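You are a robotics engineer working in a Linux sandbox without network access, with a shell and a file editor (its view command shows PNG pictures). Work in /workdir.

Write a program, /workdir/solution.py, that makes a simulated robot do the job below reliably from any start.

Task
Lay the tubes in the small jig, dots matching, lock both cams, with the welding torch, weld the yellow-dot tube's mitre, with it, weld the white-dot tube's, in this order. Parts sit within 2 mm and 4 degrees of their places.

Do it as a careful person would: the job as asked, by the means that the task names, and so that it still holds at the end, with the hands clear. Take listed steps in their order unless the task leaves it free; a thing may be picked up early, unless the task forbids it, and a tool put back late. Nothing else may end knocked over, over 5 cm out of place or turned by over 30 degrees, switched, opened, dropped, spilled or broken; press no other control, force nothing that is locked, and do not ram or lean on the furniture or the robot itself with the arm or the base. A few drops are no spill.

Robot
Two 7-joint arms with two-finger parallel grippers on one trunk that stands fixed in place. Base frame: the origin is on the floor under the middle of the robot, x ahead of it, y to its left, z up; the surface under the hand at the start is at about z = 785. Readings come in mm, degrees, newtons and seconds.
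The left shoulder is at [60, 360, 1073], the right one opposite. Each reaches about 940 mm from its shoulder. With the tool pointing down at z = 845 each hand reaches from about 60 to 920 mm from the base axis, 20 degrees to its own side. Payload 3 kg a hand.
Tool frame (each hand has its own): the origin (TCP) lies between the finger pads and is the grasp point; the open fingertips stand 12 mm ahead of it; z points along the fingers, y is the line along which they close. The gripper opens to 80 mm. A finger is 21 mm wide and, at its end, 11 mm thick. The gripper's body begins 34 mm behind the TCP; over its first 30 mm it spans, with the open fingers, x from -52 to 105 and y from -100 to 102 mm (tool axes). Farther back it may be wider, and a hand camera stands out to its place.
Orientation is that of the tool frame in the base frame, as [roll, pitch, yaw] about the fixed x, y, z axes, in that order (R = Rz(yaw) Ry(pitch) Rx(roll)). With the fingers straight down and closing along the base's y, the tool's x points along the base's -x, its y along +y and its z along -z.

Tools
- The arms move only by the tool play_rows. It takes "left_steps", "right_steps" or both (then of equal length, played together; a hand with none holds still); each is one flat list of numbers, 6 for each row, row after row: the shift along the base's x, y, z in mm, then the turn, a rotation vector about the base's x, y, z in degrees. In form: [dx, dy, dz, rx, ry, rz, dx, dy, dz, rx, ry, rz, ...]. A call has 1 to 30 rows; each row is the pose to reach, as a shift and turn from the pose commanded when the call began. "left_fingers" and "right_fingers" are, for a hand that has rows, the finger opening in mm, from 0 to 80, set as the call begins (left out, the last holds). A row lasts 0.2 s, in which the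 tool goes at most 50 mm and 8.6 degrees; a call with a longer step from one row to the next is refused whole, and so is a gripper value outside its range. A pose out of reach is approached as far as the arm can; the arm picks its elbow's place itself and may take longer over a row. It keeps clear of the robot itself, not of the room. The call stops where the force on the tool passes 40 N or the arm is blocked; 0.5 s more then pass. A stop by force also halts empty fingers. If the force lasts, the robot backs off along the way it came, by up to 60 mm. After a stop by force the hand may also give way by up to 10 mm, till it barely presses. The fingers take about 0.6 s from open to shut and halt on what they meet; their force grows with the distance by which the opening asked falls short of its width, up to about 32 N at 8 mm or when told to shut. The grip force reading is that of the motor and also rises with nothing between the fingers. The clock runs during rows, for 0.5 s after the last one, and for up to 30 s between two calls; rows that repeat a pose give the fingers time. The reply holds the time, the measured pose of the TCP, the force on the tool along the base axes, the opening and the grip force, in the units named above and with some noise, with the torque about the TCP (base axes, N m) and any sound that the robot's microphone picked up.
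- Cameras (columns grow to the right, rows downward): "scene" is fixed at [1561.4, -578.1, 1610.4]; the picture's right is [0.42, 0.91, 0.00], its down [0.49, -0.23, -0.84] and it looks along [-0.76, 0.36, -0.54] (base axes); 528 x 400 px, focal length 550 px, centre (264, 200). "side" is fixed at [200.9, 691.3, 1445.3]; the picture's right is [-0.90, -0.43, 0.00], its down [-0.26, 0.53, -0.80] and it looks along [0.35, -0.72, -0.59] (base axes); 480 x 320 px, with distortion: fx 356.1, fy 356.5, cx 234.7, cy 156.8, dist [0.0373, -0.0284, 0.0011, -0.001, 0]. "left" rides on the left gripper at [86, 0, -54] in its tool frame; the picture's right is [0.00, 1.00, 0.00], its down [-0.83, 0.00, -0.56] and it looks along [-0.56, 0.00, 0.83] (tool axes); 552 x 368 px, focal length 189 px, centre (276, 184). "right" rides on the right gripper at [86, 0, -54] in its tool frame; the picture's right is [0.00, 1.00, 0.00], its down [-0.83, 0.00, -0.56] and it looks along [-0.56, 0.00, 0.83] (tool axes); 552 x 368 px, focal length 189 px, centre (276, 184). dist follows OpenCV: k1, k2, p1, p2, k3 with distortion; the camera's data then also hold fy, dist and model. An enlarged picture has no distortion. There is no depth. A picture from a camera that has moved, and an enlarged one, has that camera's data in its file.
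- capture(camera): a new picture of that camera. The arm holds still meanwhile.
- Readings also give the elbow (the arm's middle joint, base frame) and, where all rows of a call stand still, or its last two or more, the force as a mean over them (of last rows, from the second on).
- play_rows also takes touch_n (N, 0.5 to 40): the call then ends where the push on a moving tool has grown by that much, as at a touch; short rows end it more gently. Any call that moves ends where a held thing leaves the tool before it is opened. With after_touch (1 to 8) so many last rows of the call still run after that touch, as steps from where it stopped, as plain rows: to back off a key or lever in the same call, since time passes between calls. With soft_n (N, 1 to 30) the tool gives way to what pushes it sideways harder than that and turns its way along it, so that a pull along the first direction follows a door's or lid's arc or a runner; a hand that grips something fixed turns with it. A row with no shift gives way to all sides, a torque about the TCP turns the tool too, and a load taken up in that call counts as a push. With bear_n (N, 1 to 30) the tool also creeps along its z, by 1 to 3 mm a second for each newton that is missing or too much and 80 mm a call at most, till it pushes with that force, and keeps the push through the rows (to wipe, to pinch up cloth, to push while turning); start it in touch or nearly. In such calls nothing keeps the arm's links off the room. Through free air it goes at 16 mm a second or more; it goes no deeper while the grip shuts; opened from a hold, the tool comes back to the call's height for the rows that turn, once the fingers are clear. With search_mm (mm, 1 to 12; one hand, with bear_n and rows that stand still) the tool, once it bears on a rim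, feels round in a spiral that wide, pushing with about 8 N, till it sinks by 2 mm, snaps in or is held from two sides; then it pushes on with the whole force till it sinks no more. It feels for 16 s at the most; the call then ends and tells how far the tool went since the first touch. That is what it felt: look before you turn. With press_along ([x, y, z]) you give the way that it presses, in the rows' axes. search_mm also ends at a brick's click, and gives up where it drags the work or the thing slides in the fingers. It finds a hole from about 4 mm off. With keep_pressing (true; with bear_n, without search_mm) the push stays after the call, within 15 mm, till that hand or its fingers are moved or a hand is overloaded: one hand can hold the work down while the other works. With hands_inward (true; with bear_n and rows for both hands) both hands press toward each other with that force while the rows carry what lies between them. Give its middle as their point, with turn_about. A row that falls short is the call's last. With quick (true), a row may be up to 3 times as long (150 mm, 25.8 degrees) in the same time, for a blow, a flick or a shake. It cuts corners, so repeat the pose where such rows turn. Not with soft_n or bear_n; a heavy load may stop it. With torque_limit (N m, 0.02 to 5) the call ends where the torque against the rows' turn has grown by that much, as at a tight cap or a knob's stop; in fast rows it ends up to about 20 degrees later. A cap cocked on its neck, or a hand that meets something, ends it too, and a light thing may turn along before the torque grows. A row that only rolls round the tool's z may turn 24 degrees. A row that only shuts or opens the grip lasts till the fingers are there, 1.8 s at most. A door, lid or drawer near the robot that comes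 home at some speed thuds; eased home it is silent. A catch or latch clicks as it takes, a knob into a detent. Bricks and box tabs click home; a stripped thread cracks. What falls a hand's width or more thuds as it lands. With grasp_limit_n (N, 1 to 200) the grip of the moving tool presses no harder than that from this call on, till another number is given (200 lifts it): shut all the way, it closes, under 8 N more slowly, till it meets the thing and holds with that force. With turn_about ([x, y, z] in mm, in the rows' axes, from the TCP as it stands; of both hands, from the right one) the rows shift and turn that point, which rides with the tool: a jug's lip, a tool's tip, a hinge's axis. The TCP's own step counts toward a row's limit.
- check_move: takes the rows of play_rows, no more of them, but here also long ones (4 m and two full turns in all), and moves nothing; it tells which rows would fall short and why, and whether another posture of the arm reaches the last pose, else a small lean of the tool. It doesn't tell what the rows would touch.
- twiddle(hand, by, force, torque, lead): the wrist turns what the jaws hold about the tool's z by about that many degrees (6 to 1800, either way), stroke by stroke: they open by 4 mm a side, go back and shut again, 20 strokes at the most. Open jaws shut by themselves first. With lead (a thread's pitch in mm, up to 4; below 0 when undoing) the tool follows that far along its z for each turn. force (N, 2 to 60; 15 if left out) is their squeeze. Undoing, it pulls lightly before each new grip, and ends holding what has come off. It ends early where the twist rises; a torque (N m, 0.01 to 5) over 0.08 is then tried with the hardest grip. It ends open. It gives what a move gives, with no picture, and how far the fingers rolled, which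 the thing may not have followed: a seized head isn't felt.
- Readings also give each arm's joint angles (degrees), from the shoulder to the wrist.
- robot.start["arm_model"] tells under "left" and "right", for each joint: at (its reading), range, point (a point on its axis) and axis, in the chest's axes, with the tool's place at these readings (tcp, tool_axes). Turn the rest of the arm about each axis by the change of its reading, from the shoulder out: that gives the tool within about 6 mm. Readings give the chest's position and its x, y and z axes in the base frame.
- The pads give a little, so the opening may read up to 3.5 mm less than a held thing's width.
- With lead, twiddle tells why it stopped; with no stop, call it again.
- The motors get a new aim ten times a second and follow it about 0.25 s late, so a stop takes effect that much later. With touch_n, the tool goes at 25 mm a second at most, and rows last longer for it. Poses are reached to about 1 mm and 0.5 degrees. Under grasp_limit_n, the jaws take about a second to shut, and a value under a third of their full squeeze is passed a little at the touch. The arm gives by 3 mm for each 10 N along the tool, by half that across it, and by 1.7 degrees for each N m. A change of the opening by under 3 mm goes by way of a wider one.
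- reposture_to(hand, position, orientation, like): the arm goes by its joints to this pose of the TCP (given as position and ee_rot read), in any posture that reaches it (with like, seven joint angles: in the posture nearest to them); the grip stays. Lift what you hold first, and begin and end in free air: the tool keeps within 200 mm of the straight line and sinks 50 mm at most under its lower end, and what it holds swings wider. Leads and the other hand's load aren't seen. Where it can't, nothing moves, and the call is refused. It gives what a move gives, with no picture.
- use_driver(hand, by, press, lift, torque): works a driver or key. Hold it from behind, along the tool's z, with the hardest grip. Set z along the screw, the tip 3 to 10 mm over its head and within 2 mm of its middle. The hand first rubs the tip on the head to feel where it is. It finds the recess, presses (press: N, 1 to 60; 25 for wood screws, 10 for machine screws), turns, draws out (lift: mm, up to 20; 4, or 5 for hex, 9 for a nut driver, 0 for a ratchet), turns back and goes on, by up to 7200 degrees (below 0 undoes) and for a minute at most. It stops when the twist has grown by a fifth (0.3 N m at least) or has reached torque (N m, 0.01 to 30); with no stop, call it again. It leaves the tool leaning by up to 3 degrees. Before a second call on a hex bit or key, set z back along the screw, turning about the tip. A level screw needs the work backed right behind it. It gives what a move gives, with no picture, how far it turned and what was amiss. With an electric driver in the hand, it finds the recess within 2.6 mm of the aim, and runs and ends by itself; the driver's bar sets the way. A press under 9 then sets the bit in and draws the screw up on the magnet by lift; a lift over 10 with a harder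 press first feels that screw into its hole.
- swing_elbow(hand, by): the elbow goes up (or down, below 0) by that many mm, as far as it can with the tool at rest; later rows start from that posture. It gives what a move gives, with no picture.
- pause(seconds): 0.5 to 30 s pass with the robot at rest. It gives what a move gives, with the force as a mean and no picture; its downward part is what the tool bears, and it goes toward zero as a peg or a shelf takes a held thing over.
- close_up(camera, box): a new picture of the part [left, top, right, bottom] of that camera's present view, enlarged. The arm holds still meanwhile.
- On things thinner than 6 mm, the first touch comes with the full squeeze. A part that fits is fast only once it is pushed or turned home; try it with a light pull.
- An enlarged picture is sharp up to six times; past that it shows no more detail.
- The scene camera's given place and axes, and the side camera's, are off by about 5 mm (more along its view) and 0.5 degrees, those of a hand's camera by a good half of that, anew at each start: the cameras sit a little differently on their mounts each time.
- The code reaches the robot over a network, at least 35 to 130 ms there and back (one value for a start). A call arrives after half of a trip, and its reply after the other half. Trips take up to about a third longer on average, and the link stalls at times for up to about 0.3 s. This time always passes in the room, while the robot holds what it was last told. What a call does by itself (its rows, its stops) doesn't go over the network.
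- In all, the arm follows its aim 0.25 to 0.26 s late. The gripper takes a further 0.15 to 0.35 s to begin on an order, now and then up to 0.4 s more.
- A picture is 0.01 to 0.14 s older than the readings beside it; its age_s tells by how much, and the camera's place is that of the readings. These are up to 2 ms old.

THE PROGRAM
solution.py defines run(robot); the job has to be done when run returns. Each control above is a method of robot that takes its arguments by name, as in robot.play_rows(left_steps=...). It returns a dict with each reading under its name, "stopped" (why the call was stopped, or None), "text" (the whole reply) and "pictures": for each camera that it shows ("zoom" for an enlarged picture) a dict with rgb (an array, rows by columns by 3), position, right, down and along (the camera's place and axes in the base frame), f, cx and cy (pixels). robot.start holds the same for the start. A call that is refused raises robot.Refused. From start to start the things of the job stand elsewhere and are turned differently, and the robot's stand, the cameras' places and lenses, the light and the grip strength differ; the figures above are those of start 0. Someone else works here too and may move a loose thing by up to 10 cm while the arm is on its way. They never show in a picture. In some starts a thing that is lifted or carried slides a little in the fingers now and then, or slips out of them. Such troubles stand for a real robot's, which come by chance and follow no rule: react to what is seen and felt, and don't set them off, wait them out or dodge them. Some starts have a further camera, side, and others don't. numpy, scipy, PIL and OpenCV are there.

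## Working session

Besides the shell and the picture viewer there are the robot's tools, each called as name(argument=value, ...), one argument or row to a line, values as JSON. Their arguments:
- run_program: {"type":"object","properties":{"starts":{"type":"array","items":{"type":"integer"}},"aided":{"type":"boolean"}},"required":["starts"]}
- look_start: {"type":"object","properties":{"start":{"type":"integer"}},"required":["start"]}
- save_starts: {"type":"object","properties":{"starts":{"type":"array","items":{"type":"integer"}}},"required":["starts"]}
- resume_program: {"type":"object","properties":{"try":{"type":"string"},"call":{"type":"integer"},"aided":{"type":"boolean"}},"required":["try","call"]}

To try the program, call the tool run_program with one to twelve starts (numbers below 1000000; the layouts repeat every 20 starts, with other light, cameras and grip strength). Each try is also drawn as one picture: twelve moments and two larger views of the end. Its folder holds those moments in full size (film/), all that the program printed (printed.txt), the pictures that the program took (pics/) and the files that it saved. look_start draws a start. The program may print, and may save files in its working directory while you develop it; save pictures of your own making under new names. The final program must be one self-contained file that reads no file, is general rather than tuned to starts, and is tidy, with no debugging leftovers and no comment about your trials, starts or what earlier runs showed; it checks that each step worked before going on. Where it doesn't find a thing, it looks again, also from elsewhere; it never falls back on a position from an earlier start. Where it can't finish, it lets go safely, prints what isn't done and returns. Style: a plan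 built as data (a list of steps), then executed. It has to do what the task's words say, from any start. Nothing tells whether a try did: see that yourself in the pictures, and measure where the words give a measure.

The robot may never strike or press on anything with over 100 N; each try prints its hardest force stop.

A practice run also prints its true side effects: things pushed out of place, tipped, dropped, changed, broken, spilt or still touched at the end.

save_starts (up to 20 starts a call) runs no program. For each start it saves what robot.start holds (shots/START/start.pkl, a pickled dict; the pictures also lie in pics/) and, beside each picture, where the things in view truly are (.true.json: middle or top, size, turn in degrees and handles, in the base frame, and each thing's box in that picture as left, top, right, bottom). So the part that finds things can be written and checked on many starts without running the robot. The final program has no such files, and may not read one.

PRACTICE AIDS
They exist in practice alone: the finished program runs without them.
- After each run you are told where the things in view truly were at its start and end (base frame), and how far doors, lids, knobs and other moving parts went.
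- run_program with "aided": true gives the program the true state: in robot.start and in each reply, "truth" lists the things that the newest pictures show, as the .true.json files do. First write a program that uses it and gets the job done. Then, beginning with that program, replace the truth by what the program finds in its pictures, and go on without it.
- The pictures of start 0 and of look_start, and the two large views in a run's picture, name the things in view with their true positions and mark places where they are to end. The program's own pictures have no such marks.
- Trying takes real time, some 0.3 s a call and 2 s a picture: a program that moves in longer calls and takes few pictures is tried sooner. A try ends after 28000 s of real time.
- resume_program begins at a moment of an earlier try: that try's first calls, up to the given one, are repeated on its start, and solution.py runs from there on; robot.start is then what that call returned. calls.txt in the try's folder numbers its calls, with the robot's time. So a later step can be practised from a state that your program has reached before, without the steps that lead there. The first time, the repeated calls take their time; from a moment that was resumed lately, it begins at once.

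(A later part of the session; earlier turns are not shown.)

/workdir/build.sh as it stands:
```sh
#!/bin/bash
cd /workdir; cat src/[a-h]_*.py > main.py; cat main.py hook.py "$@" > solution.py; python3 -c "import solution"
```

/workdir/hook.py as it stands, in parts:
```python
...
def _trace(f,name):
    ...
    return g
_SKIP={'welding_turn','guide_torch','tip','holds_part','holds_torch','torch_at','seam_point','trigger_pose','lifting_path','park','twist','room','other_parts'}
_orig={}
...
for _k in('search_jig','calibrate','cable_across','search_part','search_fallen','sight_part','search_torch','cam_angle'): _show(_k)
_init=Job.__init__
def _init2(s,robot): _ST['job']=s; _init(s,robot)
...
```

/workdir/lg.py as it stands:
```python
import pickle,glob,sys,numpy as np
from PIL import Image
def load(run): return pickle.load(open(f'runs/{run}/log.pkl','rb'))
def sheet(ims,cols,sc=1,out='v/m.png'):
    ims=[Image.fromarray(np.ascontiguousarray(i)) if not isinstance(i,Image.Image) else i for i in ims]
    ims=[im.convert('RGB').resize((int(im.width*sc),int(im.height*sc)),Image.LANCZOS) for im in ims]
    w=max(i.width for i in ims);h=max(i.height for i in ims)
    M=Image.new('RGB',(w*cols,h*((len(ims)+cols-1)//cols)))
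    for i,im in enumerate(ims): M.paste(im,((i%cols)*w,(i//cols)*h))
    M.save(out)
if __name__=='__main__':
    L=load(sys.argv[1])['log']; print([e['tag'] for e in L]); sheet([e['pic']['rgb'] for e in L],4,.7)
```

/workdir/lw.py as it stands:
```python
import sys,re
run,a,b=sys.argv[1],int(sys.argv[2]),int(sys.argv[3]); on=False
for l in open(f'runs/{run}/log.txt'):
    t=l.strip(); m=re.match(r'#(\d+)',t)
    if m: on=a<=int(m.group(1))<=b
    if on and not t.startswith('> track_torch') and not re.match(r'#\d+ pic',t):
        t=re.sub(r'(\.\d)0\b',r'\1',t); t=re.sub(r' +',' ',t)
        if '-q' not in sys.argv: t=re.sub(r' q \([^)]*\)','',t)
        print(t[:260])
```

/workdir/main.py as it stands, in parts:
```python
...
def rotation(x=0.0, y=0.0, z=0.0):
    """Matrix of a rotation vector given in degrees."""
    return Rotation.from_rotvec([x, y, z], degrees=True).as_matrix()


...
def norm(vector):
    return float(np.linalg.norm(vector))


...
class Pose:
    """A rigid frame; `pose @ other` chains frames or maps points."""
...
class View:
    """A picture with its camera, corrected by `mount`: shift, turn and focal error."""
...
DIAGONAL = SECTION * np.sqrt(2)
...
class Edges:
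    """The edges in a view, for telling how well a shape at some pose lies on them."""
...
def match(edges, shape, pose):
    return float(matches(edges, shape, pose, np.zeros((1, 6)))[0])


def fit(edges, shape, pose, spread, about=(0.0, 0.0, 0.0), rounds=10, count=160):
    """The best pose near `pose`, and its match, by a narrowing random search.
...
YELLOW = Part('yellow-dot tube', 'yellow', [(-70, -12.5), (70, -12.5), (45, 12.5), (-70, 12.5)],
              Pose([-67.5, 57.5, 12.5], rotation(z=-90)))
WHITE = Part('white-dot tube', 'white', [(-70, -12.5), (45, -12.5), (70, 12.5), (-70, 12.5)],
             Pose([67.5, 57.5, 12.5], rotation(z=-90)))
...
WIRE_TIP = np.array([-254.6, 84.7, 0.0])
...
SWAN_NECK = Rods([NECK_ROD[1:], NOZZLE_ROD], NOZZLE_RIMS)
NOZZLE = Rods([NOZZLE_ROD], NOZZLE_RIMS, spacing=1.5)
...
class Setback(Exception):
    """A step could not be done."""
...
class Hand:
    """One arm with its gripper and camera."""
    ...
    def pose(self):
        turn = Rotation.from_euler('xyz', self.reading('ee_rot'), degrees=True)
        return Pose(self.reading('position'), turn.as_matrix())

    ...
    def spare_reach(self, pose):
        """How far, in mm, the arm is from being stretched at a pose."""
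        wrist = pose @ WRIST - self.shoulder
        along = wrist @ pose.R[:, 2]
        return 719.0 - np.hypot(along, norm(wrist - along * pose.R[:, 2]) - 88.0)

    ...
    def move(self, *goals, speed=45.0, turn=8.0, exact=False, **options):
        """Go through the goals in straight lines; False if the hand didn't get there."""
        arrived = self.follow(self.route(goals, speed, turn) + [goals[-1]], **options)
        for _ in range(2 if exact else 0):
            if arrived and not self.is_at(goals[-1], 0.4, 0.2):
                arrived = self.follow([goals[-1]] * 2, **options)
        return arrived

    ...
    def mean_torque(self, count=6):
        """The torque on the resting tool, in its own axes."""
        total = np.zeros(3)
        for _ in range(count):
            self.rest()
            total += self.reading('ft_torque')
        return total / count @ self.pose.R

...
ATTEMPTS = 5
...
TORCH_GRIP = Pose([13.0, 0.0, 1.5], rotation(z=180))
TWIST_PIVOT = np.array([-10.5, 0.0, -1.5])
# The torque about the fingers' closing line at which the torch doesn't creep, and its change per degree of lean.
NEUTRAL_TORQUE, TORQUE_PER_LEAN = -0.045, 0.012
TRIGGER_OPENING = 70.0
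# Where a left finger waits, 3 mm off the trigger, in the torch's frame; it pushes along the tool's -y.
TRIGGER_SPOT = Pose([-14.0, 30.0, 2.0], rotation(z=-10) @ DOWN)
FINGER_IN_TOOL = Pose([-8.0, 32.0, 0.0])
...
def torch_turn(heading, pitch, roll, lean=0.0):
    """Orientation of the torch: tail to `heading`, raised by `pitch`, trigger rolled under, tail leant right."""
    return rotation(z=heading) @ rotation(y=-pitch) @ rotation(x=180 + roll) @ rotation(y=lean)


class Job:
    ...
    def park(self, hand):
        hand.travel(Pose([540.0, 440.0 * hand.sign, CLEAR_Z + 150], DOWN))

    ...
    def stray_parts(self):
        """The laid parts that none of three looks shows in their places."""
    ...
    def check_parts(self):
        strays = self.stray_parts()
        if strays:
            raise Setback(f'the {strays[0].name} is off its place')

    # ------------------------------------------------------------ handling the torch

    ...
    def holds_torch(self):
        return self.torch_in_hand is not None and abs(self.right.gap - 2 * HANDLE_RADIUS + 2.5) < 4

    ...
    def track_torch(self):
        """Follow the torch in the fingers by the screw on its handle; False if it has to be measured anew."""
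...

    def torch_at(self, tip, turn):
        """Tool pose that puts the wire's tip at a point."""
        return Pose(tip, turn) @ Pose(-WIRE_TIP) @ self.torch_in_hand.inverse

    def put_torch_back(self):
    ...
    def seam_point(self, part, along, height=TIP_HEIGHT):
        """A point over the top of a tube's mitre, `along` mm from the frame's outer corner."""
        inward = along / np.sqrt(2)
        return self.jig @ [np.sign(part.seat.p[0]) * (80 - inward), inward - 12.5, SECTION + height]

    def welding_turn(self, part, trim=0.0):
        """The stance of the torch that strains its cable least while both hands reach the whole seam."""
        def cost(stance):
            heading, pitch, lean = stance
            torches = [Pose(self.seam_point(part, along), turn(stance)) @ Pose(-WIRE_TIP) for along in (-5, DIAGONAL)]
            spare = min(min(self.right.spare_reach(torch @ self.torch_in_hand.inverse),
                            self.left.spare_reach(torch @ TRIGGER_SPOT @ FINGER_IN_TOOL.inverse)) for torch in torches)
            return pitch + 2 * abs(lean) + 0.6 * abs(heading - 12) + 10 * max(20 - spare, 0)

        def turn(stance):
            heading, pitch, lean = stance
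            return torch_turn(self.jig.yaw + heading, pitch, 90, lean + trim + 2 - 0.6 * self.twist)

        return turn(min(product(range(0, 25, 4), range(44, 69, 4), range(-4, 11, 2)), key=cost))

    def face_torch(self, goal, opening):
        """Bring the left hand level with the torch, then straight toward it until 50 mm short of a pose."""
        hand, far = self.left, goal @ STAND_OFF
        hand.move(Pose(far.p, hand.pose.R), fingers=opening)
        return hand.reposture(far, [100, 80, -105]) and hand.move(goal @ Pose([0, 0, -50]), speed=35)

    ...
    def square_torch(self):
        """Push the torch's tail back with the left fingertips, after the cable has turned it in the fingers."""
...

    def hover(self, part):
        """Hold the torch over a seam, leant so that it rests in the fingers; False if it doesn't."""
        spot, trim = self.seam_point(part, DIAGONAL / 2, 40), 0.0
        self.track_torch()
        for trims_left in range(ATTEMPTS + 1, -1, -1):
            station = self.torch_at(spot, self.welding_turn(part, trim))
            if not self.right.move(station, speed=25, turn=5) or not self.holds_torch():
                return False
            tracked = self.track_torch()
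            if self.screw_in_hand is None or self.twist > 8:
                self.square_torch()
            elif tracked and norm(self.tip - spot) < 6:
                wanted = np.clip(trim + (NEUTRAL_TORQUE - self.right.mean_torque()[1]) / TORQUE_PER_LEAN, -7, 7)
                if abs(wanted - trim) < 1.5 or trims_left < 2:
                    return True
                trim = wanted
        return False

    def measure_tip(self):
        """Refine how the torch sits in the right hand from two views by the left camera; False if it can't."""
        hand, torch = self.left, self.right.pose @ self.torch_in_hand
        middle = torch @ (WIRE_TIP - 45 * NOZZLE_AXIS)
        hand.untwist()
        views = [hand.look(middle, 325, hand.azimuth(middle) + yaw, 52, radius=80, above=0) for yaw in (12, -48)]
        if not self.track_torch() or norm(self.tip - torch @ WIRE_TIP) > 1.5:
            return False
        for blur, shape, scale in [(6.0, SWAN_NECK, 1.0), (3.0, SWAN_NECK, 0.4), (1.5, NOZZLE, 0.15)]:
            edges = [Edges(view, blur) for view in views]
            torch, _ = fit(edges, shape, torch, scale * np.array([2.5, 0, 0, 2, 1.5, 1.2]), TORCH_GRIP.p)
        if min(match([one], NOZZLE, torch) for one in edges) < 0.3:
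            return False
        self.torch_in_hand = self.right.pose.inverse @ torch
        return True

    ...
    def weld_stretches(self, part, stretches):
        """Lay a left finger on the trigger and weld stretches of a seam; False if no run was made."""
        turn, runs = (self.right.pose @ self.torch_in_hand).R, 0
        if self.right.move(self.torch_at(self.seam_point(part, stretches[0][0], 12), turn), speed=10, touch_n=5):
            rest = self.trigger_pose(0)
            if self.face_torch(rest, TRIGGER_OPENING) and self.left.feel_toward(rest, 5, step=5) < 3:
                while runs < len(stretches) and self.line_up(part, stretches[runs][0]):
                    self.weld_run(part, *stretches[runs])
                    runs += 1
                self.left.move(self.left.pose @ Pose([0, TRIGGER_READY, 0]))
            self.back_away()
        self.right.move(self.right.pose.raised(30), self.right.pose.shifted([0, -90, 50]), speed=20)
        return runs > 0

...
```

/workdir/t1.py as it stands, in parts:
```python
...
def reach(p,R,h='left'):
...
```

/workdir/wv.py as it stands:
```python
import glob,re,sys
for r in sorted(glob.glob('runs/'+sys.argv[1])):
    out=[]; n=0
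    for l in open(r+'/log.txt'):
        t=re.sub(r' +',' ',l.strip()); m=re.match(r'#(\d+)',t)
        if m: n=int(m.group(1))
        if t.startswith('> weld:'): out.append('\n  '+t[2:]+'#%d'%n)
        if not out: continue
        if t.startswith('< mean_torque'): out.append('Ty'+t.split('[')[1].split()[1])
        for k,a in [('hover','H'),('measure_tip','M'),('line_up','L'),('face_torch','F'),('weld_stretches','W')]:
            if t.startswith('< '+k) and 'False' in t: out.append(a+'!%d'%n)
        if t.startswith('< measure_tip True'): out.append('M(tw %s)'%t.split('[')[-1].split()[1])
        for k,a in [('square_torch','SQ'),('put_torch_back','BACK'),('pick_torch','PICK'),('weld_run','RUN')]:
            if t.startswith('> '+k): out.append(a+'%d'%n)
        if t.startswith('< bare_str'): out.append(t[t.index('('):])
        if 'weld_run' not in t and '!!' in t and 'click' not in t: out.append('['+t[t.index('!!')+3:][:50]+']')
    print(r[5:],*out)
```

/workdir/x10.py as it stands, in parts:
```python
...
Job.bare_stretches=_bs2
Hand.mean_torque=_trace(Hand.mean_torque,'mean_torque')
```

View /workdir/v/m.png

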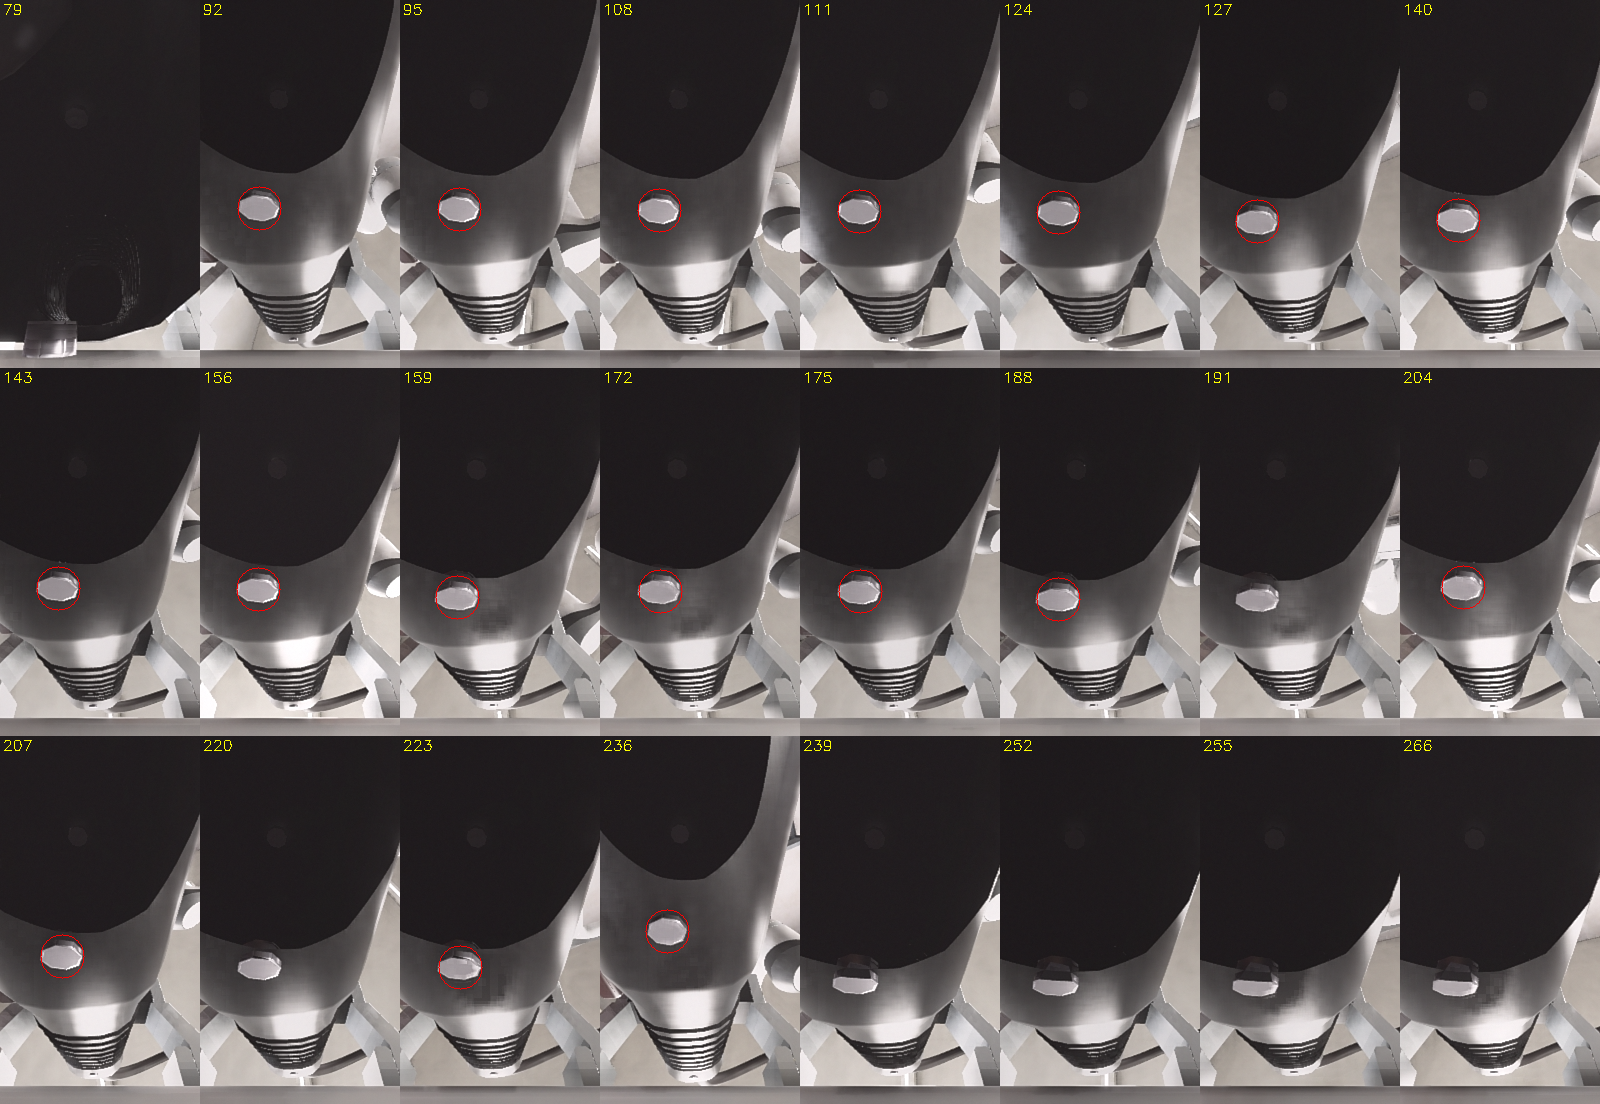

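```bash
cd /workdir && ls runs/040_start84/ runs/040_start84/film; python3 -c "
import cv2,numpy as np,glob
rows=[]
for s in (84,64):
    F=sorted(glob.glob('runs/040_start%d/film/*'%s)); ims=[cv2.imread(F[i]) for i in (2,5,8)]
    rows.append(np.hstack([cv2.resize(i,(640,480)) for i in ims])); print(ims[0].shape)
cv2.imwrite('v/m.png',np.vstack(rows))"
```

```text
runs/040_start84/:
calls.txt
film
film.png
log.pkl
log.txt
pics
printed.txt
probe.txt
solution.py

runs/040_start84/film:
00_0s.png
01_29s.png
02_64s.png
03_87s.png
04_109s.png
05_139s.png
06_185s.png
07_232s.png
08_291s.png
09_359s.png
10_469s.png
11_551s.png
(400, 640, 3)
(400, 640, 3)
```

View /workdir/v/m.png

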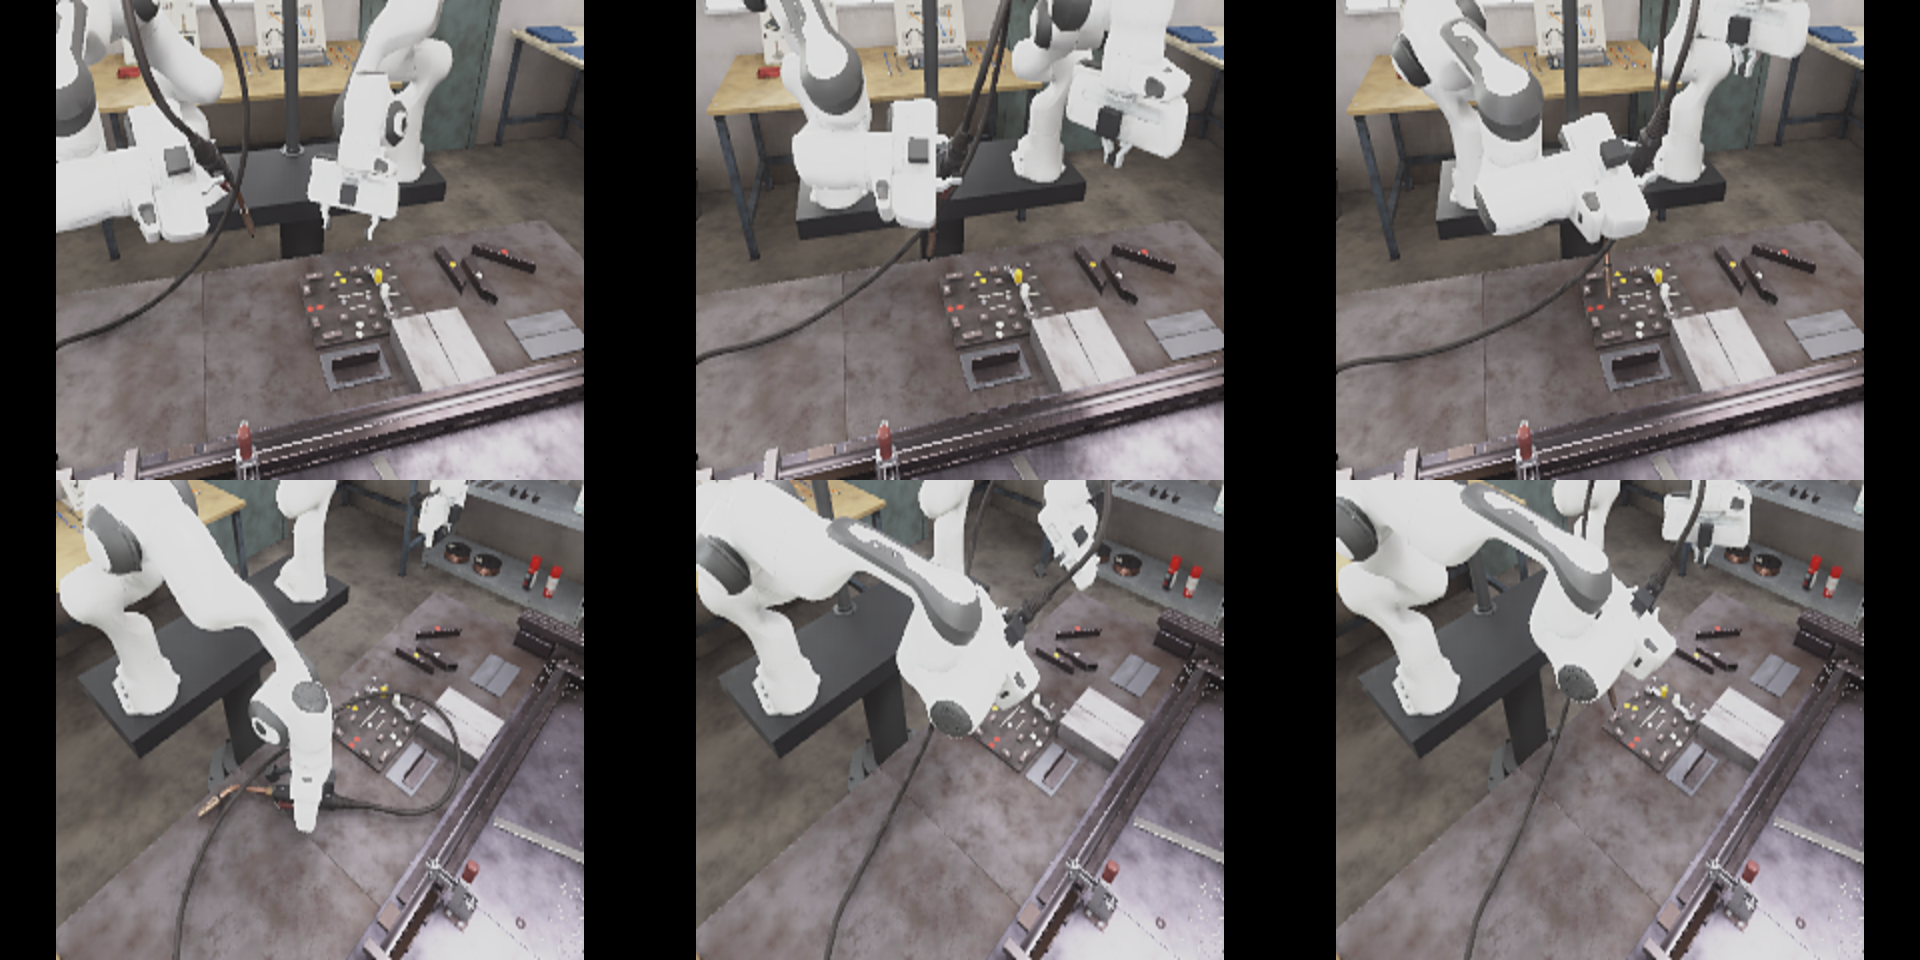

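```bash
cd /workdir && cp -r src old/src_040 && python3 - <<'EOF'
import re
p='src/h_job.py'; s=open(p).read()
def sub(a,b):
    global s
    assert s.count(a)==1,(s.count(a),a); s=s.replace(a,b)
sub('''# The torque about the fingers' closing line at which the torch doesn't creep, and its change per degree of lean.
NEUTRAL_TORQUE, TORQUE_PER_LEAN = -0.045, 0.012
''','''# A stance is the heading, pitch and lean of the hand that holds the torch.
PLAIN_STANCE = np.array([12.0, 44.0, 2.0])
STANCE_LIMITS = ([-14, 40, -16], [22, 74, 14])
# The cable's torque about the fingers' closing line: where the torch doesn't creep, and per degree of stance.
NEUTRAL_TORQUE = -0.045
TORQUE_SLOPES = np.array([-0.0065, -0.0035, 0.011])
''')
sub('''    def torch_at(self, tip, turn):
        """Tool pose that puts the wire's tip at a point."""
        return Pose(tip, turn) @ Pose(-WIRE_TIP) @ self.torch_in_hand.inverse
''','''    def tool_for(self, tip, turn):
        """The pose of the tool, turned as given, that puts the wire's tip at a point."""
        return Pose(tip, turn) @ Pose(-(self.torch_in_hand @ WIRE_TIP))
''')
a=s.index('    def welding_turn'); b=s.index('    def face_torch')
s=s[:a]+'''    def stance_turn(self, stance):
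        heading, pitch, lean = stance
        return torch_turn(self.jig.yaw + heading, pitch, 90, lean) @ TORCH_GRIP.R

    def better_stance(self, part, stance, strain):
        """A stance that relieves the strain of the cable felt in another one, with the whole seam within reach."""
        def faults(other):
            tools = [self.tool_for(self.seam_point(part, along), self.stance_turn(other)) for along in (-5, DIAGONAL)]
            right = min(self.right.spare_reach(tool) for tool in tools)
            left = min(self.left.spare_reach(tool @ self.torch_in_hand @ TRIGGER_SPOT @ FINGER_IN_TOOL.inverse)
                       for tool in tools)
            return np.r_[(other - PLAIN_STANCE) / [10, 12, 10], (strain + TORQUE_SLOPES @ (other - stance)) / 0.008,
                         max(60 - right, 0) / 8, max(25 - left, 0) / 3]

        return least_squares(faults, stance, bounds=STANCE_LIMITS).x

'''+s[b:]
a=s.index('    def hover'); b=s.index('    def measure_tip')
s=s[:a]+'''    def hover(self, part):
        """Hold the torch over a seam in a stance in which it rests in the fingers; False if it doesn't."""
        spot, stance, strain, askew = self.seam_point(part, DIAGONAL / 2, 40), PLAIN_STANCE, 0.0, False
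        self.track_torch()
        for tries in range(ATTEMPTS + 3):
            stance = self.better_stance(part, stance, strain)
            if not self.right.move(self.tool_for(spot, self.stance_turn(stance)), speed=25, turn=5):
                return False
            if not self.holds_torch():
                return False
            if askew:
                self.square_torch()
            steady = self.track_torch() and norm(self.tip - spot) < 6
            askew = self.screw_in_hand is None or self.twist > 8
            strain = self.right.mean_torque()[1] - NEUTRAL_TORQUE
            if askew:
                strain += 8 * TORQUE_SLOPES[2]
            elif steady and abs(strain) < 0.02 * max(tries, 1):
                return True
        return False

'''+s[b:]
sub('''        turn, runs = (self.right.pose @ self.torch_in_hand).R, 0
        if self.right.move(self.torch_at(self.seam_point(part, stretches[0][0], 12), turn), speed=10, touch_n=5):
''','''        near, runs = self.tool_for(self.seam_point(part, stretches[0][0], 12), self.right.pose.R), 0
        if self.right.move(near, speed=10, touch_n=5):
''')
sub('''        strays = self.stray_parts()
        if strays:
            raise Setback(f'the {strays[0].name} is off its place')
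''','''        strays = self.stray_parts()
        if strays:
            raise Setback(f'the {strays[0].name} is off its place')
        self.park(self.left)
''')
open(p,'w').write(s)
h=open('hook.py').read()
h=h.replace("'welding_turn',","'stance_turn','tool_for',")
h=h.replace("_init=Job.__init__","Hand.mean_torque=_trace(Hand.mean_torque,'mean_torque')\n_init=Job.__init__")
open('hook.py','w').write(h)
EOF
./build.sh; cat > t42.py <<'EOF'
from main import *
class R:
    start={'chest position':[0,0,1073]}
j=Job(R()); j.torch_in_hand=TORCH_GRIP.inverse
for name,(x,y) in {0:(615,10),1:(465,10),2:(515,-40),3:(665,-40),4:(665,60),5:(615,60),10:(665,110),13:(565,110),14:(565,-40),19:(615,110)}.items():
    j.jig=Pose([x,y-147.5,795])
    for part in (YELLOW,WHITE):
        out=[]
        for off in (-0.07,0,0.07):
            s=j.better_stance(part,PLAIN_STANCE,off)
            tools=[j.tool_for(j.seam_point(part,a),j.stance_turn(s)) for a in(-5,DIAGONAL)]
            out.append('(%3.0f %2.0f %3.0f) e%5.2f R%3.0f L%3.0f'%(*s,off+TORQUE_SLOPES@(s-PLAIN_STANCE),min(j.right.spare_reach(t) for t in tools),min(j.left.spare_reach(t@j.torch_in_hand@TRIGGER_SPOT@FINGER_IN_TOOL.inverse) for t in tools)))
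        print('%2d'%name,part.colour[0],' | '.join(out))
EOF
python3 t42.py
```

```text
 0 y (  9 42   6) e-0.00 R145 L133 | ( 12 44   2) e 0.00 R134 L163 | ( 15 46  -2) e 0.00 R126 L191
 0 w (  9 54  10) e-0.00 R 66 L 25 | (  8 54   3) e 0.00 R 59 L 46 | ( 10 57  -1) e 0.00 R 59 L 76
 1 y (  9 42   6) e-0.00 R295 L257 | ( 12 44   2) e 0.00 R284 L285 | ( 15 46  -2) e 0.00 R275 L311
 1 w (  9 42   6) e-0.00 R157 L128 | ( 12 44   2) e 0.00 R147 L157 | ( 15 46  -2) e 0.00 R139 L185
 2 y (  9 42   6) e-0.00 R244 L187 | ( 12 44   2) e 0.00 R235 L215 | ( 15 46  -2) e 0.00 R228 L241
 2 w (  9 42   6) e-0.00 R104 L 59 | ( 12 44   2) e 0.00 R 95 L 88 | ( 15 46  -2) e 0.00 R 89 L116
 3 y (  9 42   6) e-0.00 R 94 L 65 | ( 12 44   2) e 0.00 R 85 L 94 | ( 15 46  -2) e 0.00 R 78 L122
 3 w ( -0 74   9) e-0.02 R130 L 13 | (  5 73   7) e-0.00 R104 L 24 | (  7 66  -1) e 0.00 R 59 L 25
 4 y (  9 42   6) e-0.00 R 92 L111 | ( 12 44   2) e 0.00 R 79 L141 | ( 15 46  -2) e 0.00 R 70 L170
 4 w (  7 63  11) e-0.00 R 60 L 25 | (  4 62   3) e 0.00 R 58 L 41 | (  6 66  -1) e 0.00 R 58 L 71
 5 y (  9 42   6) e-0.00 R141 L156 | ( 12 44   2) e 0.00 R129 L186 | ( 15 46  -2) e 0.00 R119 L215
 5 w (  6 51   7) e-0.00 R 59 L 37 | (  8 55   3) e 0.00 R 59 L 69 | ( 10 58  -1) e 0.00 R 59 L100
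10 y (  9 42   6) e-0.00 R 84 L129 | ( 12 44   2) e 0.00 R 71 L159 | ( 14 46  -2) e 0.00 R 60 L189
10 w (  2 60   8) e 0.00 R 58 L 31 | (  4 63   4) e 0.00 R 58 L 63 | (  6 67  -0) e 0.00 R 58 L 92
13 y (  9 42   6) e-0.00 R182 L222 | ( 12 44   2) e 0.00 R168 L252 | ( 15 46  -2) e 0.00 R157 L282
13 w (  9 44   6) e-0.00 R 60 L 86 | ( 11 48   2) e 0.00 R 60 L120 | ( 13 51  -2) e 0.00 R 60 L152
14 y (  9 42   6) e-0.00 R194 L148 | ( 12 44   2) e 0.00 R185 L176 | ( 15 46  -2) e 0.00 R178 L203
14 w ( 10 46   8) e-0.00 R 73 L 25 | ( 11 47   2) e 0.00 R 60 L 50 | ( 13 49  -2) e 0.00 R 60 L 79
19 y (  9 42   6) e-0.00 R133 L176 | ( 12 44   2) e 0.00 R120 L206 | ( 15 46  -2) e 0.00 R108 L236
19 w (  6 52   7) e-0.00 R 59 L 57 | (  7 56   3) e 0.00 R 59 L 90 | ( 10 59  -1) e 0.00 R 59 L122
```

```bash
cd /workdir && python3 wv.py '038_start110'; grep -n "> weld_run" runs/038_start110/log.txt; python3 - <<'EOF'
import re,glob
for r in sorted(glob.glob('/workdir/runs/038_*')):
    L=open(r+'/log.txt').read().split('\n')
    for i,l in enumerate(L):
        if '> weld_run' in l:
            t=re.sub(' +',' ',L[i+1]); print(r[-3:],l.split(':')[1][0],re.findall(r'q \(([^)]*)\)',t),re.findall(r'F \(([^)]*)\)',t), t[t.find('!!'):][:80])
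EOF
```

```text
038_start110 
  weld:yellow#191 Ty-0.02 Ty-0.06 M(tw 1.4) RUN232 ((9.50 13.30) (22.50 33.30)) SQ265 SQ277 SQ289 SQ301 SQ313 SQ325 SQ337 H!346 SQ351 SQ363 SQ375 SQ387 SQ399 SQ411 SQ423 H!432 BACK432 PICK439 Ty-0.01 Ty-0.04 M(tw 1.9) RUN498 RUN519 () 
  weld:white#544 SQ549 [left hand out of reach, approached as far as the a] Ty0.01 Ty-0.07 Ty-0.05 M(tw -1.7) RUN606 () BACK631
367:  > weld_run:yellow
770:  > weld_run:yellow
802:  > weld_run:yellow
905:  > weld_run:white
101 y ['37 16 1 119 120 53 -105', '-10 15 12 121 75 95 -89'] ['1.00 -0.10 -2.10', '-1.40 0.40 -5.40'] !! heard: click
101 w ['10 29 23 105 111 55 -106', '-8 30 13 100 79 91 -82'] ['0.80 0.80 -1.40', '-1.80 -1.00 -6.00'] !! heard: click
102 y ['35 24 4 108 123 52 -105', '-14 21 13 114 78 96 -89'] ['-0.30 -0.20 -1.10', '-0.60 -0.30 -4.90'] !! heard: click
102 w ['20 40 15 86 106 53 -97', '-13 37 14 90 78 95 -82'] ['1.50 1.10 -1.50', '-1.50 -1.70 -4.90'] !! heard: click
103 y ['28 47 6 71 100 48 -84', '-31 54 43 76 57 85 -70'] ['1.50 0.90 -0.70', '-1.60 -1.80 -4.80'] !! heard: click
105 y ['16 30 12 100 105 54 -97', '-25 44 42 91 67 75 -78'] ['0.70 1.90 -0.70', '-0.60 -0.90 -5.10'] !! heard: click
105 w ['8 46 21 76 90 53 -91', '-15 58 39 64 60 76 -70'] ['1.20 0.90 -1.30', '-1.30 -0.50 -4.70'] !! heard: click
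107 y ['20 25 12 109 119 54 -107', '-18 30 26 105 78 86 -85'] ['1.20 0.40 -1.40', '0.20 -0.50 -4.50'] !! heard: click
107 w ['18 38 10 89 112 57 -100', '-11 49 25 72 69 86 -72'] ['0.60 0.20 -2.00', '-1.20 -0.90 -4.80'] !! heard: click
110 y ['0 33 23 98 102 57 -99', '-27 76 74 74 23 58 -55'] ['-0.70 -0.50 0.00', '-0.50 -0.20 -6.60'] !! heard: click
110 y ['3 31 19 102 106 60 -102', '-31 74 75 80 24 58 -57'] ['2.70 -0.50 -1.10', '-2.20 0.50 -5.80'] !! heard: click
110 y ['2 32 18 100 104 61 -100', '-26 75 74 74 24 59 -56'] ['1.70 0.40 -0.40', '-1.70 -0.90 -4.90'] !! heard: click
110 w ['0 41 22 86 95 60 -109', '-23 76 75 66 23 58 -69'] ['2.00 1.50 -0.60', '-2.40 -1.60 -6.30'] !! heard: click
114 y ['19 30 20 101 119 47 -107', '-22 30 25 104 74 90 -83'] ['-0.20 0.50 -1.10', '-0.90 0.00 -4.10'] !! heard: click
114 w ['20 43 13 82 114 52 -101', '-16 48 25 76 71 88 -73'] ['2.10 2.40 -0.10', '-2.40 -2.60 -4.80'] !! heard: click
116 y ['0 21 24 115 105 58 -103', '-17 33 34 102 79 76 -84'] ['1.30 0.60 -2.00', '-0.80 -0.60 -4.20'] !! heard: click
116 w ['14 35 5 93 102 65 -94', '-12 49 34 80 79 72 -78'] ['1.40 0.00 -0.70', '-0.20 -0.10 -4.60'] !! heard: click
```

```bash
cd /workdir && python3 lw.py 038_start110 190 236 -q | grep -v "^[<>]" | sed 's/F ([^)]*) T \[[^]]*\] gap [0-9.]*//g' | cut -c1-200; ls -d runs/*start90 runs/*start70 runs/*start50 runs/*start10
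```

```text
#190 344.0 play (r 29 (663.8 -237.5 1008.7)  q (-51 50 67 95 0 75 -37))
#191 350.4 play (r 29 (664.4 -235.7 1132.4)  q (-64 68 83 98 23 72 -53))
#194 355.5 play (r 15 (729.9 -22.7 1107.1)  q (-33 73 78 83 25 55 -55))
#203 364.4 play (r 2 (727.0 -8.9 1107.9)  q (-31 72 77 80 24 56 -53))
#212 376.0 play (l 16 (451.5 27.6 1082.4)  q (-7 -20 46 137 15 40 4))
#215 380.4 play (l 13 (578.0 120.2 1077.3)  q (-4 0 25 120 20 53 -75))
#220 385.7 play (r 7 (720.2 -26.2 1073.2)  q (-34 73 76 84 24 56 -56))
#221 387.5 play (l 5 (635.1 221.1 1060.0)  q (-9 6 19 114 18 56 -85))
#222 390.0 repo (l 0 (635.4 222.3 1058.0)  q (-19 14 14 124 91 80 -100))
#223 392.8 play (l 11 (680.7 17.3 1050.8)  q (-3 26 23 108 104 60 -101))
#224 395.6 play (l 11 (694.7 -31.1 1046.6)  q (0 31 24 101 104 55 -101))
#227 399.7 play (l 11 (690.1 -31.3 1042.0)  q (0 31 24 102 105 55 -102)) (r 11 (719.9 -26.6 1064.1)  q (-34 74 76 84 24 56 -57))
#230 403.1 play (l 8 (690.6 -31.9 1041.3)  q (0 31 24 102 105 55 -102)) (r 8 (721.5 -25.9 1063.2)  q (-34 74 76 84 24 56 -57))
#233 411.0 play (l 30 (715.6 -9.1 1041.6)  q (0 33 23 98 102 57 -99)) (r 30 (744.0 -2.3 1062.9)  q (-27 76 74 74 23 58 -55)) !! heard: click
#234 412.0 play (l 2 (718.2 -7.7 1038.1)  q (0 34 22 98 101 57 -99))
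#235 415.4 play (l 14 (660.2 245.3 1048.9)  q (-20 19 13 118 89 81 -99))
#236 416.4 play (l 2 (660.2 245.2 1048.9)  q (-20 19 13 118 89 81 -99))
runs/021_start10
runs/025_start10
runs/027_start50
runs/028_start70
runs/031_start10
runs/032_start10
runs/034_start90
runs/037_start90
```

```bash
cd /workdir && cat t32.py dev.py; sed -n 1,90p src/c_shapes.py
```

```text
from dev import *
import sys
ims=[]
for name,D in runs(sys.argv[1]):
    L=D['log']; idx=[k for k,e in enumerate(L) if e['tag'].endswith('measure_tip') and e['hand']=='left']
    for a,b in zip(idx[::2],idx[1::2]):
        e=L[b]; nxt=next(x for x in L[b+2:] if x['hand']=='right'); cur=L[b+1]
        prior=Pose(*e['right'])@Pose(*e['held']); post=Pose(*e['right'])@Pose(*nxt['held'])
        views=[View(L[k]['pic'],L[k]['mount']) for k in (a,b)]
        T={}; [T.update(tr(L[k])) for k in (a,b)]
        nz=T.get('gas nozzle'); 
        print(name,e['n'],e['tag'][5],'prior tip',prior@WIRE_TIP,'post',post@WIRE_TIP-prior@WIRE_TIP,'q',[round(match([Edges(v,1.5)],NOZZLE,post),2) for v in views],nz and np.array(nz['centre'])-post@(WIRE_TIP-37.5*NOZZLE_AXIS))
        for v in views:
            im=draw(v,SWAN_NECK,post,1,(0,255,0)); im=draw(v,SWAN_NECK,prior,1,(255,0,255),im)
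            ims.append(cv2.resize(im,(540,540*im.shape[0]//im.shape[1]))[:420])
h=min(i.shape[0] for i in ims); sheet([i[:h] for i in ims[:int(sys.argv[2])]],3,1)
import glob,pickle,time,numpy as np
from lg import sheet
exec(''.join(open(f).read() for f in sorted(glob.glob('/workdir/src/[a-f]_*.py'))))
np.set_printoptions(precision=2,suppress=True,linewidth=200)
def runs(pat): return [(r.split('start')[-1],pickle.load(open(r+'/log.pkl','rb'))) for r in sorted(glob.glob('runs/'+pat))]
def pics(D,pre): return [e for e in D['log'] if e['tag'].startswith(pre)]
def tr(e): return {t['name']:t for t in e['truth'] or []}
def torch_true(T):
    import lib1
    G,R=lib1.torch_truth(T); return Pose(G,R@rotation(z=1.2)@np.diag([1,1,-1.]))
def draw(view,shape,pose,k=1,col=(0,255,0),im=None):
    im=cv2.resize(view.rgb,None,fx=k,fy=k,interpolation=cv2.INTER_CUBIC) if im is None else im
    p,t=shape.outline(pose.inverse@view.pose.p)
    for u in view.project(pose@p)*k:
        if abs(u).max()<5000: cv2.circle(im,(int(u[0]),int(u[1])),0 if k<2 else 1,col,-1)
    return im
def diff(P,Q): D=Q.inverse@P; return np.r_[D.p,rotation_vector(D.R)]


# ---------------------------------------------------------------- shapes and their outlines

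SECTION = 25.0
DIAGONAL = SECTION * np.sqrt(2)
WALL = 1.5


class Tube:
    """The edges of a square tube along x with a dot on top, from its outline in plan, listed anticlockwise."""

    def __init__(self, corners):
        corners = np.c_[corners, np.zeros(len(corners))]
        spans = np.roll(corners, -1, 0) - corners
        up = np.array([0.0, 0.0, 1.0])
        sides = unit(np.cross(spans, up))
        edges = []
        for i, (corner, span, side) in enumerate(zip(corners, spans, sides)):
            top = corner + SECTION / 2 * up
            edges += [(top, span, side, up), (top - SECTION * up, span, side, -up),
                      (top, -SECTION * up, side, sides[i - 1])]
            if span[1]:
                across, down = np.array([span, -SECTION * up]) * (1 - 2 * WALL / SECTION)
                first = corner + (span - across - down) / 2
                edges += [(first, across, side, side), (first + down, across, side, side),
                          (first, down, side, side), (first + across, down, side, side)]
        rows = []
        for start, span, face, other in edges:
            count = int(min(norm(span) / 2.5, 24))
            rows += [(start + span * (k + 1) / (count + 1), unit(span), face, other) for k in range(count)]
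        for angle in range(0, 360, 15):
            spoke, tangent, _ = rotation(z=angle).T
            rows.append((DOT_RADIUS * spoke + (SECTION / 2 + PAINT) * up, tangent, up, up))
        self.points, self.tangents, self.faces, self.others = np.moveaxis(np.array(rows), 1, 0)

    def outline(self, eye):
        """Points and directions of the edges that show from `eye`."""
        sight = unit(eye - self.points)
        shown = np.maximum((sight * self.faces).sum(1), (sight * self.others).sum(1)) > 0.05
        return self.points[shown], self.tangents[shown]


class Edges:
    """The edges in a view, for telling how well a shape at some pose lies on them."""

    def __init__(self, view, blur):
        self.view = view
        shade = cv2.GaussianBlur(np.log(view.rgb.astype(np.float32) + 25), (0, 0), blur)
        gx, gy = (cv2.Sobel(shade, -1, *order, scale=blur / 8) for order in ((1, 0), (0, 1)))
        self.tensor = np.dstack([(gx * gx).mean(2), (gx * gy).mean(2), (gy * gy).mean(2)])

    def strengths(self, points, tangents):
        """From 0 to 1: how clear an edge runs through each point in the given direction."""
        tx, ty = np.moveaxis(unit(self.view.project(points + tangents) - self.view.project(points)), -1, 0)
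        xx, xy, yy = np.moveaxis(self.view.sample(self.tensor, points), -1, 0)
        along = xx * tx * tx + 2 * xy * tx * ty + yy * ty * ty
        across = np.sqrt(np.maximum(xx + yy - 5 * along, 0))
        return across / (across + 0.04)


def matches(edges, shape, pose, moves):
    """How well the shape lies on the edges after each move (shift and turn in its own frame)."""
    turns = pose.R @ Rotation.from_rotvec(moves[:, 3:], degrees=True).as_matrix()
    turns, places = turns.transpose(0, 2, 1), (pose @ moves[:, :3])[:, None]
    total = 0.0
    for one in edges:
        points, tangents = shape.outline(pose.inverse @ one.view.pose.p)
        total = total + one.strengths(points @ turns + places, tangents @ turns).mean(1)
    return total / len(edges)


def match(edges, shape, pose):
    return float(matches(edges, shape, pose, np.zeros((1, 6)))[0])


def fit(edges, shape, pose, spread, about=(0.0, 0.0, 0.0), rounds=10, count=160):
    """The best pose near `pose`, and its match, by a narrowing random search.

    `spread` gives the likely shifts and turns in the shape's frame; the turns go round `about`."""
    rng = np.random.default_rng(0)
    root, about = np.diag(np.array(spread, float)), np.array(about)
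    for _ in range(rounds):
        tries = rng.normal(size=(count, len(root))) @ root * (np.arange(count) > 0)[:, None]
        moves = tries.copy()
        moves[:, :3] += about - Rotation.from_rotvec(tries[:, 3:], degrees=True).apply(about)
        top = np.argsort(-matches(edges, shape, pose, moves))[:count // 10]
        pose = pose @ Pose(moves[top[0], :3], rotation(*moves[top[0], 3:]))
        root = np.linalg.qr(np.vstack([0.35 * root, 0.8 * (tries[top] - tries[top[0]]) / np.sqrt(len(top))]))[1]
    return pose, match(edges, shape, pose)
```

```bash
cd /workdir && cat > t43.py <<'EOF'
from dev import *
import sys
G=np.array([13,0,1.5])
def cur(E,torch):
    for k,(shape,scale) in enumerate([(SWAN_NECK,1.0),(SWAN_NECK,0.4),(NOZZLE,0.15)]):
        torch,_=fit(E[k],shape,torch,scale*np.array([2.5,0,0,2,1.5,1.2]),G)
    return torch
def new(E,torch):
    sp=np.array([2.5,0,0,2,1.5,1.2])
    c=[torch@Pose(G,rotation(y=t))@Pose(-G) for t in(0,-3,3,-6,6)]
    c=[fit(E[1],SWAN_NECK,fit(E[0],SWAN_NECK,t,sp,G,rounds=6)[0],0.4*sp,G) for t in c]
    return fit(E[2],NOZZLE,max(c,key=lambda x:x[1])[0],0.15*sp,G)[0]
rng=np.random.default_rng(1)
for r in sorted(sum([glob.glob('runs/'+p) for p in sys.argv[1:]],[])):
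    L=pickle.load(open(r+'/log.pkl','rb'))['log']; idx=[k for k,e in enumerate(L) if e['tag'].endswith('measure_tip') and e['hand']=='left']
    for a,b in list(zip(idx[::2],idx[1::2]))[:2]:
        e=L[b]; prior=Pose(*e['right'])@Pose(*e['held'])
        views=[View(L[k]['pic'],L[k]['mount']) for k in (a,b)]
        E=[[Edges(v,bl) for v in views] for bl in(6,3,1.5)]
        post=cur(E,prior); out=[]; t0=time.time()
        for tw in(-6,-3,0,3,6):
            p=post@Pose(G,rotation(y=tw,z=rng.normal()*0.8))@Pose(-G+[rng.normal()*2,0,0]) if tw else prior
            out.append('/'.join('%.1f%s'%(norm(q@WIRE_TIP-post@WIRE_TIP),'' if min(match([o],NOZZLE,q) for o in E[2])>0.3 else '!') for q in(cur(E,p),new(E,p))))
        print(r[5:],'prior %.1f'%norm(prior@WIRE_TIP-post@WIRE_TIP),'q %.2f'%min(match([o],NOZZLE,post) for o in E[2]),*out,'%.1fs'%(time.time()-t0))
EOF
python3 t43.py '038_*' '034_*'
```

```text
034_start80 prior 6.3 q 0.65 18.2!/0.0 0.0/0.0 0.0/0.0 0.0/0.0 0.1/0.0 4.6s
034_start80 prior 0.9 q 0.53 28.3!/0.2 0.3/0.6 0.0/0.3 0.1/0.4 0.7/0.1 4.5s
034_start81 prior 8.9 q 0.54 18.7!/0.4 0.4/0.5 0.0/0.5 0.5/0.4 0.4/0.4 4.7s
034_start81 prior 0.3 q 0.55 29.6!/0.1 0.0/0.1 0.0/0.0 0.0/0.0 25.1!/0.2 5.3s
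034_start82 prior 7.6 q 0.60 29.3!/0.0 0.0/0.0 0.0/0.0 0.0/0.0 0.0/0.0 5.7s
034_start82 prior 0.8 q 0.48 18.3!/0.0 0.0/0.0 0.0/0.0 0.1/0.0 0.0/0.0 4.4s
034_start83 prior 12.6 q 0.65 18.0!/0.0 0.2/0.0 0.0/0.3 0.3/0.3 0.2/0.0 4.7s
034_start83 prior 12.8 q 0.64 17.6!/0.3 0.0/0.3 0.0/0.3 0.3/0.3 0.3/0.3 4.6s
034_start84 prior 4.7 q 0.59 29.2!/0.3 0.0/0.3 0.0/0.0 0.7/0.0 0.0/0.0 4.7s
034_start84 prior 4.1 q 0.58 25.3!/0.1 0.6/0.6 0.0/0.6 0.0/0.1 0.1/0.6 4.4s
034_start85 prior 9.6 q 0.63 17.5!/0.2 0.4/0.5 0.0/0.4 0.0/0.1 0.2/0.0 4.3s
034_start85 prior 0.5 q 0.46 0.0/0.1 0.3/0.1 0.0/0.3 0.1/0.0 0.1/0.0 4.1s
034_start87 prior 8.5 q 0.61 18.3!/0.0 0.0/0.0 0.0/0.0 0.0/0.0 0.0/0.0 4.3s
034_start87 prior 0.5 q 0.52 0.2/0.3 0.0/0.0 0.0/0.0 0.1/0.0 0.0/0.0 4.5s
034_start90 prior 6.3 q 0.57 27.9!/0.1 0.0/0.1 0.0/0.1 0.0/0.0 0.1/0.1 4.3s
034_start90 prior 0.9 q 0.59 24.9!/0.3 0.1/0.1 0.0/0.1 0.1/0.0 0.1/0.0 4.3s
038_start101 prior 10.1 q 0.53 29.3!/0.1 0.3/0.1 0.0/0.0 0.0/0.1 0.1/0.1 4.1s
038_start101 prior 13.5 q 0.39 18.8!/0.2 0.2/0.2 0.0/0.2 0.2/0.2 0.2/0.0 4.1s
038_start102 prior 7.3 q 0.54 0.1/0.0 0.0/0.0 0.0/0.0 0.0/0.0 0.0/0.0 4.2s
038_start102 prior 11.2 q 0.42 17.8!/0.3 0.3/0.3 0.0/0.3 0.3/0.3 0.0/0.3 4.2s
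038_start103 prior 9.6 q 0.70 17.1!/0.0 0.0/0.0 0.0/0.0 0.0/0.0 0.0/0.0 4.2s
038_start103 prior 1.4 q 0.51 0.0/0.3 0.4/0.4 0.0/0.4 0.0/0.0 23.7!/0.0 4.2s
038_start105 prior 9.5 q 0.65 17.6!/0.0 0.0/0.0 0.0/0.0 0.0/0.0 24.4!/0.0 4.4s
038_start105 prior 6.3 q 0.55 24.4!/0.1 0.0/0.0 0.0/0.1 0.3/0.3 0.2/0.0 4.5s
038_start107 prior 9.1 q 0.64 17.9!/0.2 0.1/0.1 0.0/0.1 0.3/0.3 0.3/0.1 4.5s
038_start107 prior 3.3 q 0.49 25.9!/0.4 0.4/0.4 0.0/0.2 0.3/0.4 24.4/0.3 4.3s
038_start110 prior 9.0 q 0.53 26.7!/0.2 0.2/0.0 0.0/0.0 0.0/0.0 0.2/0.1 4.1s
038_start110 prior 4.6 q 0.59 23.4!/0.1 0.0/0.0 0.0/0.0 0.0/0.0 0.0/0.0 4.5s
038_start114 prior 7.1 q 0.63 17.9!/0.8 0.1/0.1 0.0/0.8 0.1/0.0 0.1/0.8 4.4s
038_start114 prior 4.0 q 0.45 0.4/0.3 0.3/0.4 0.0/0.4 0.4/0.4 0.3/0.4 4.6s
038_start116 prior 4.4 q 0.64 17.7!/0.3 0.0/0.3 0.0/0.0 0.3/0.3 0.2/0.0 5.0s
038_start116 prior 2.8 q 0.43 23.6!/0.0 0.0/0.6 0.0/0.7 0.0/0.0 0.0/0.6 5.0s
```

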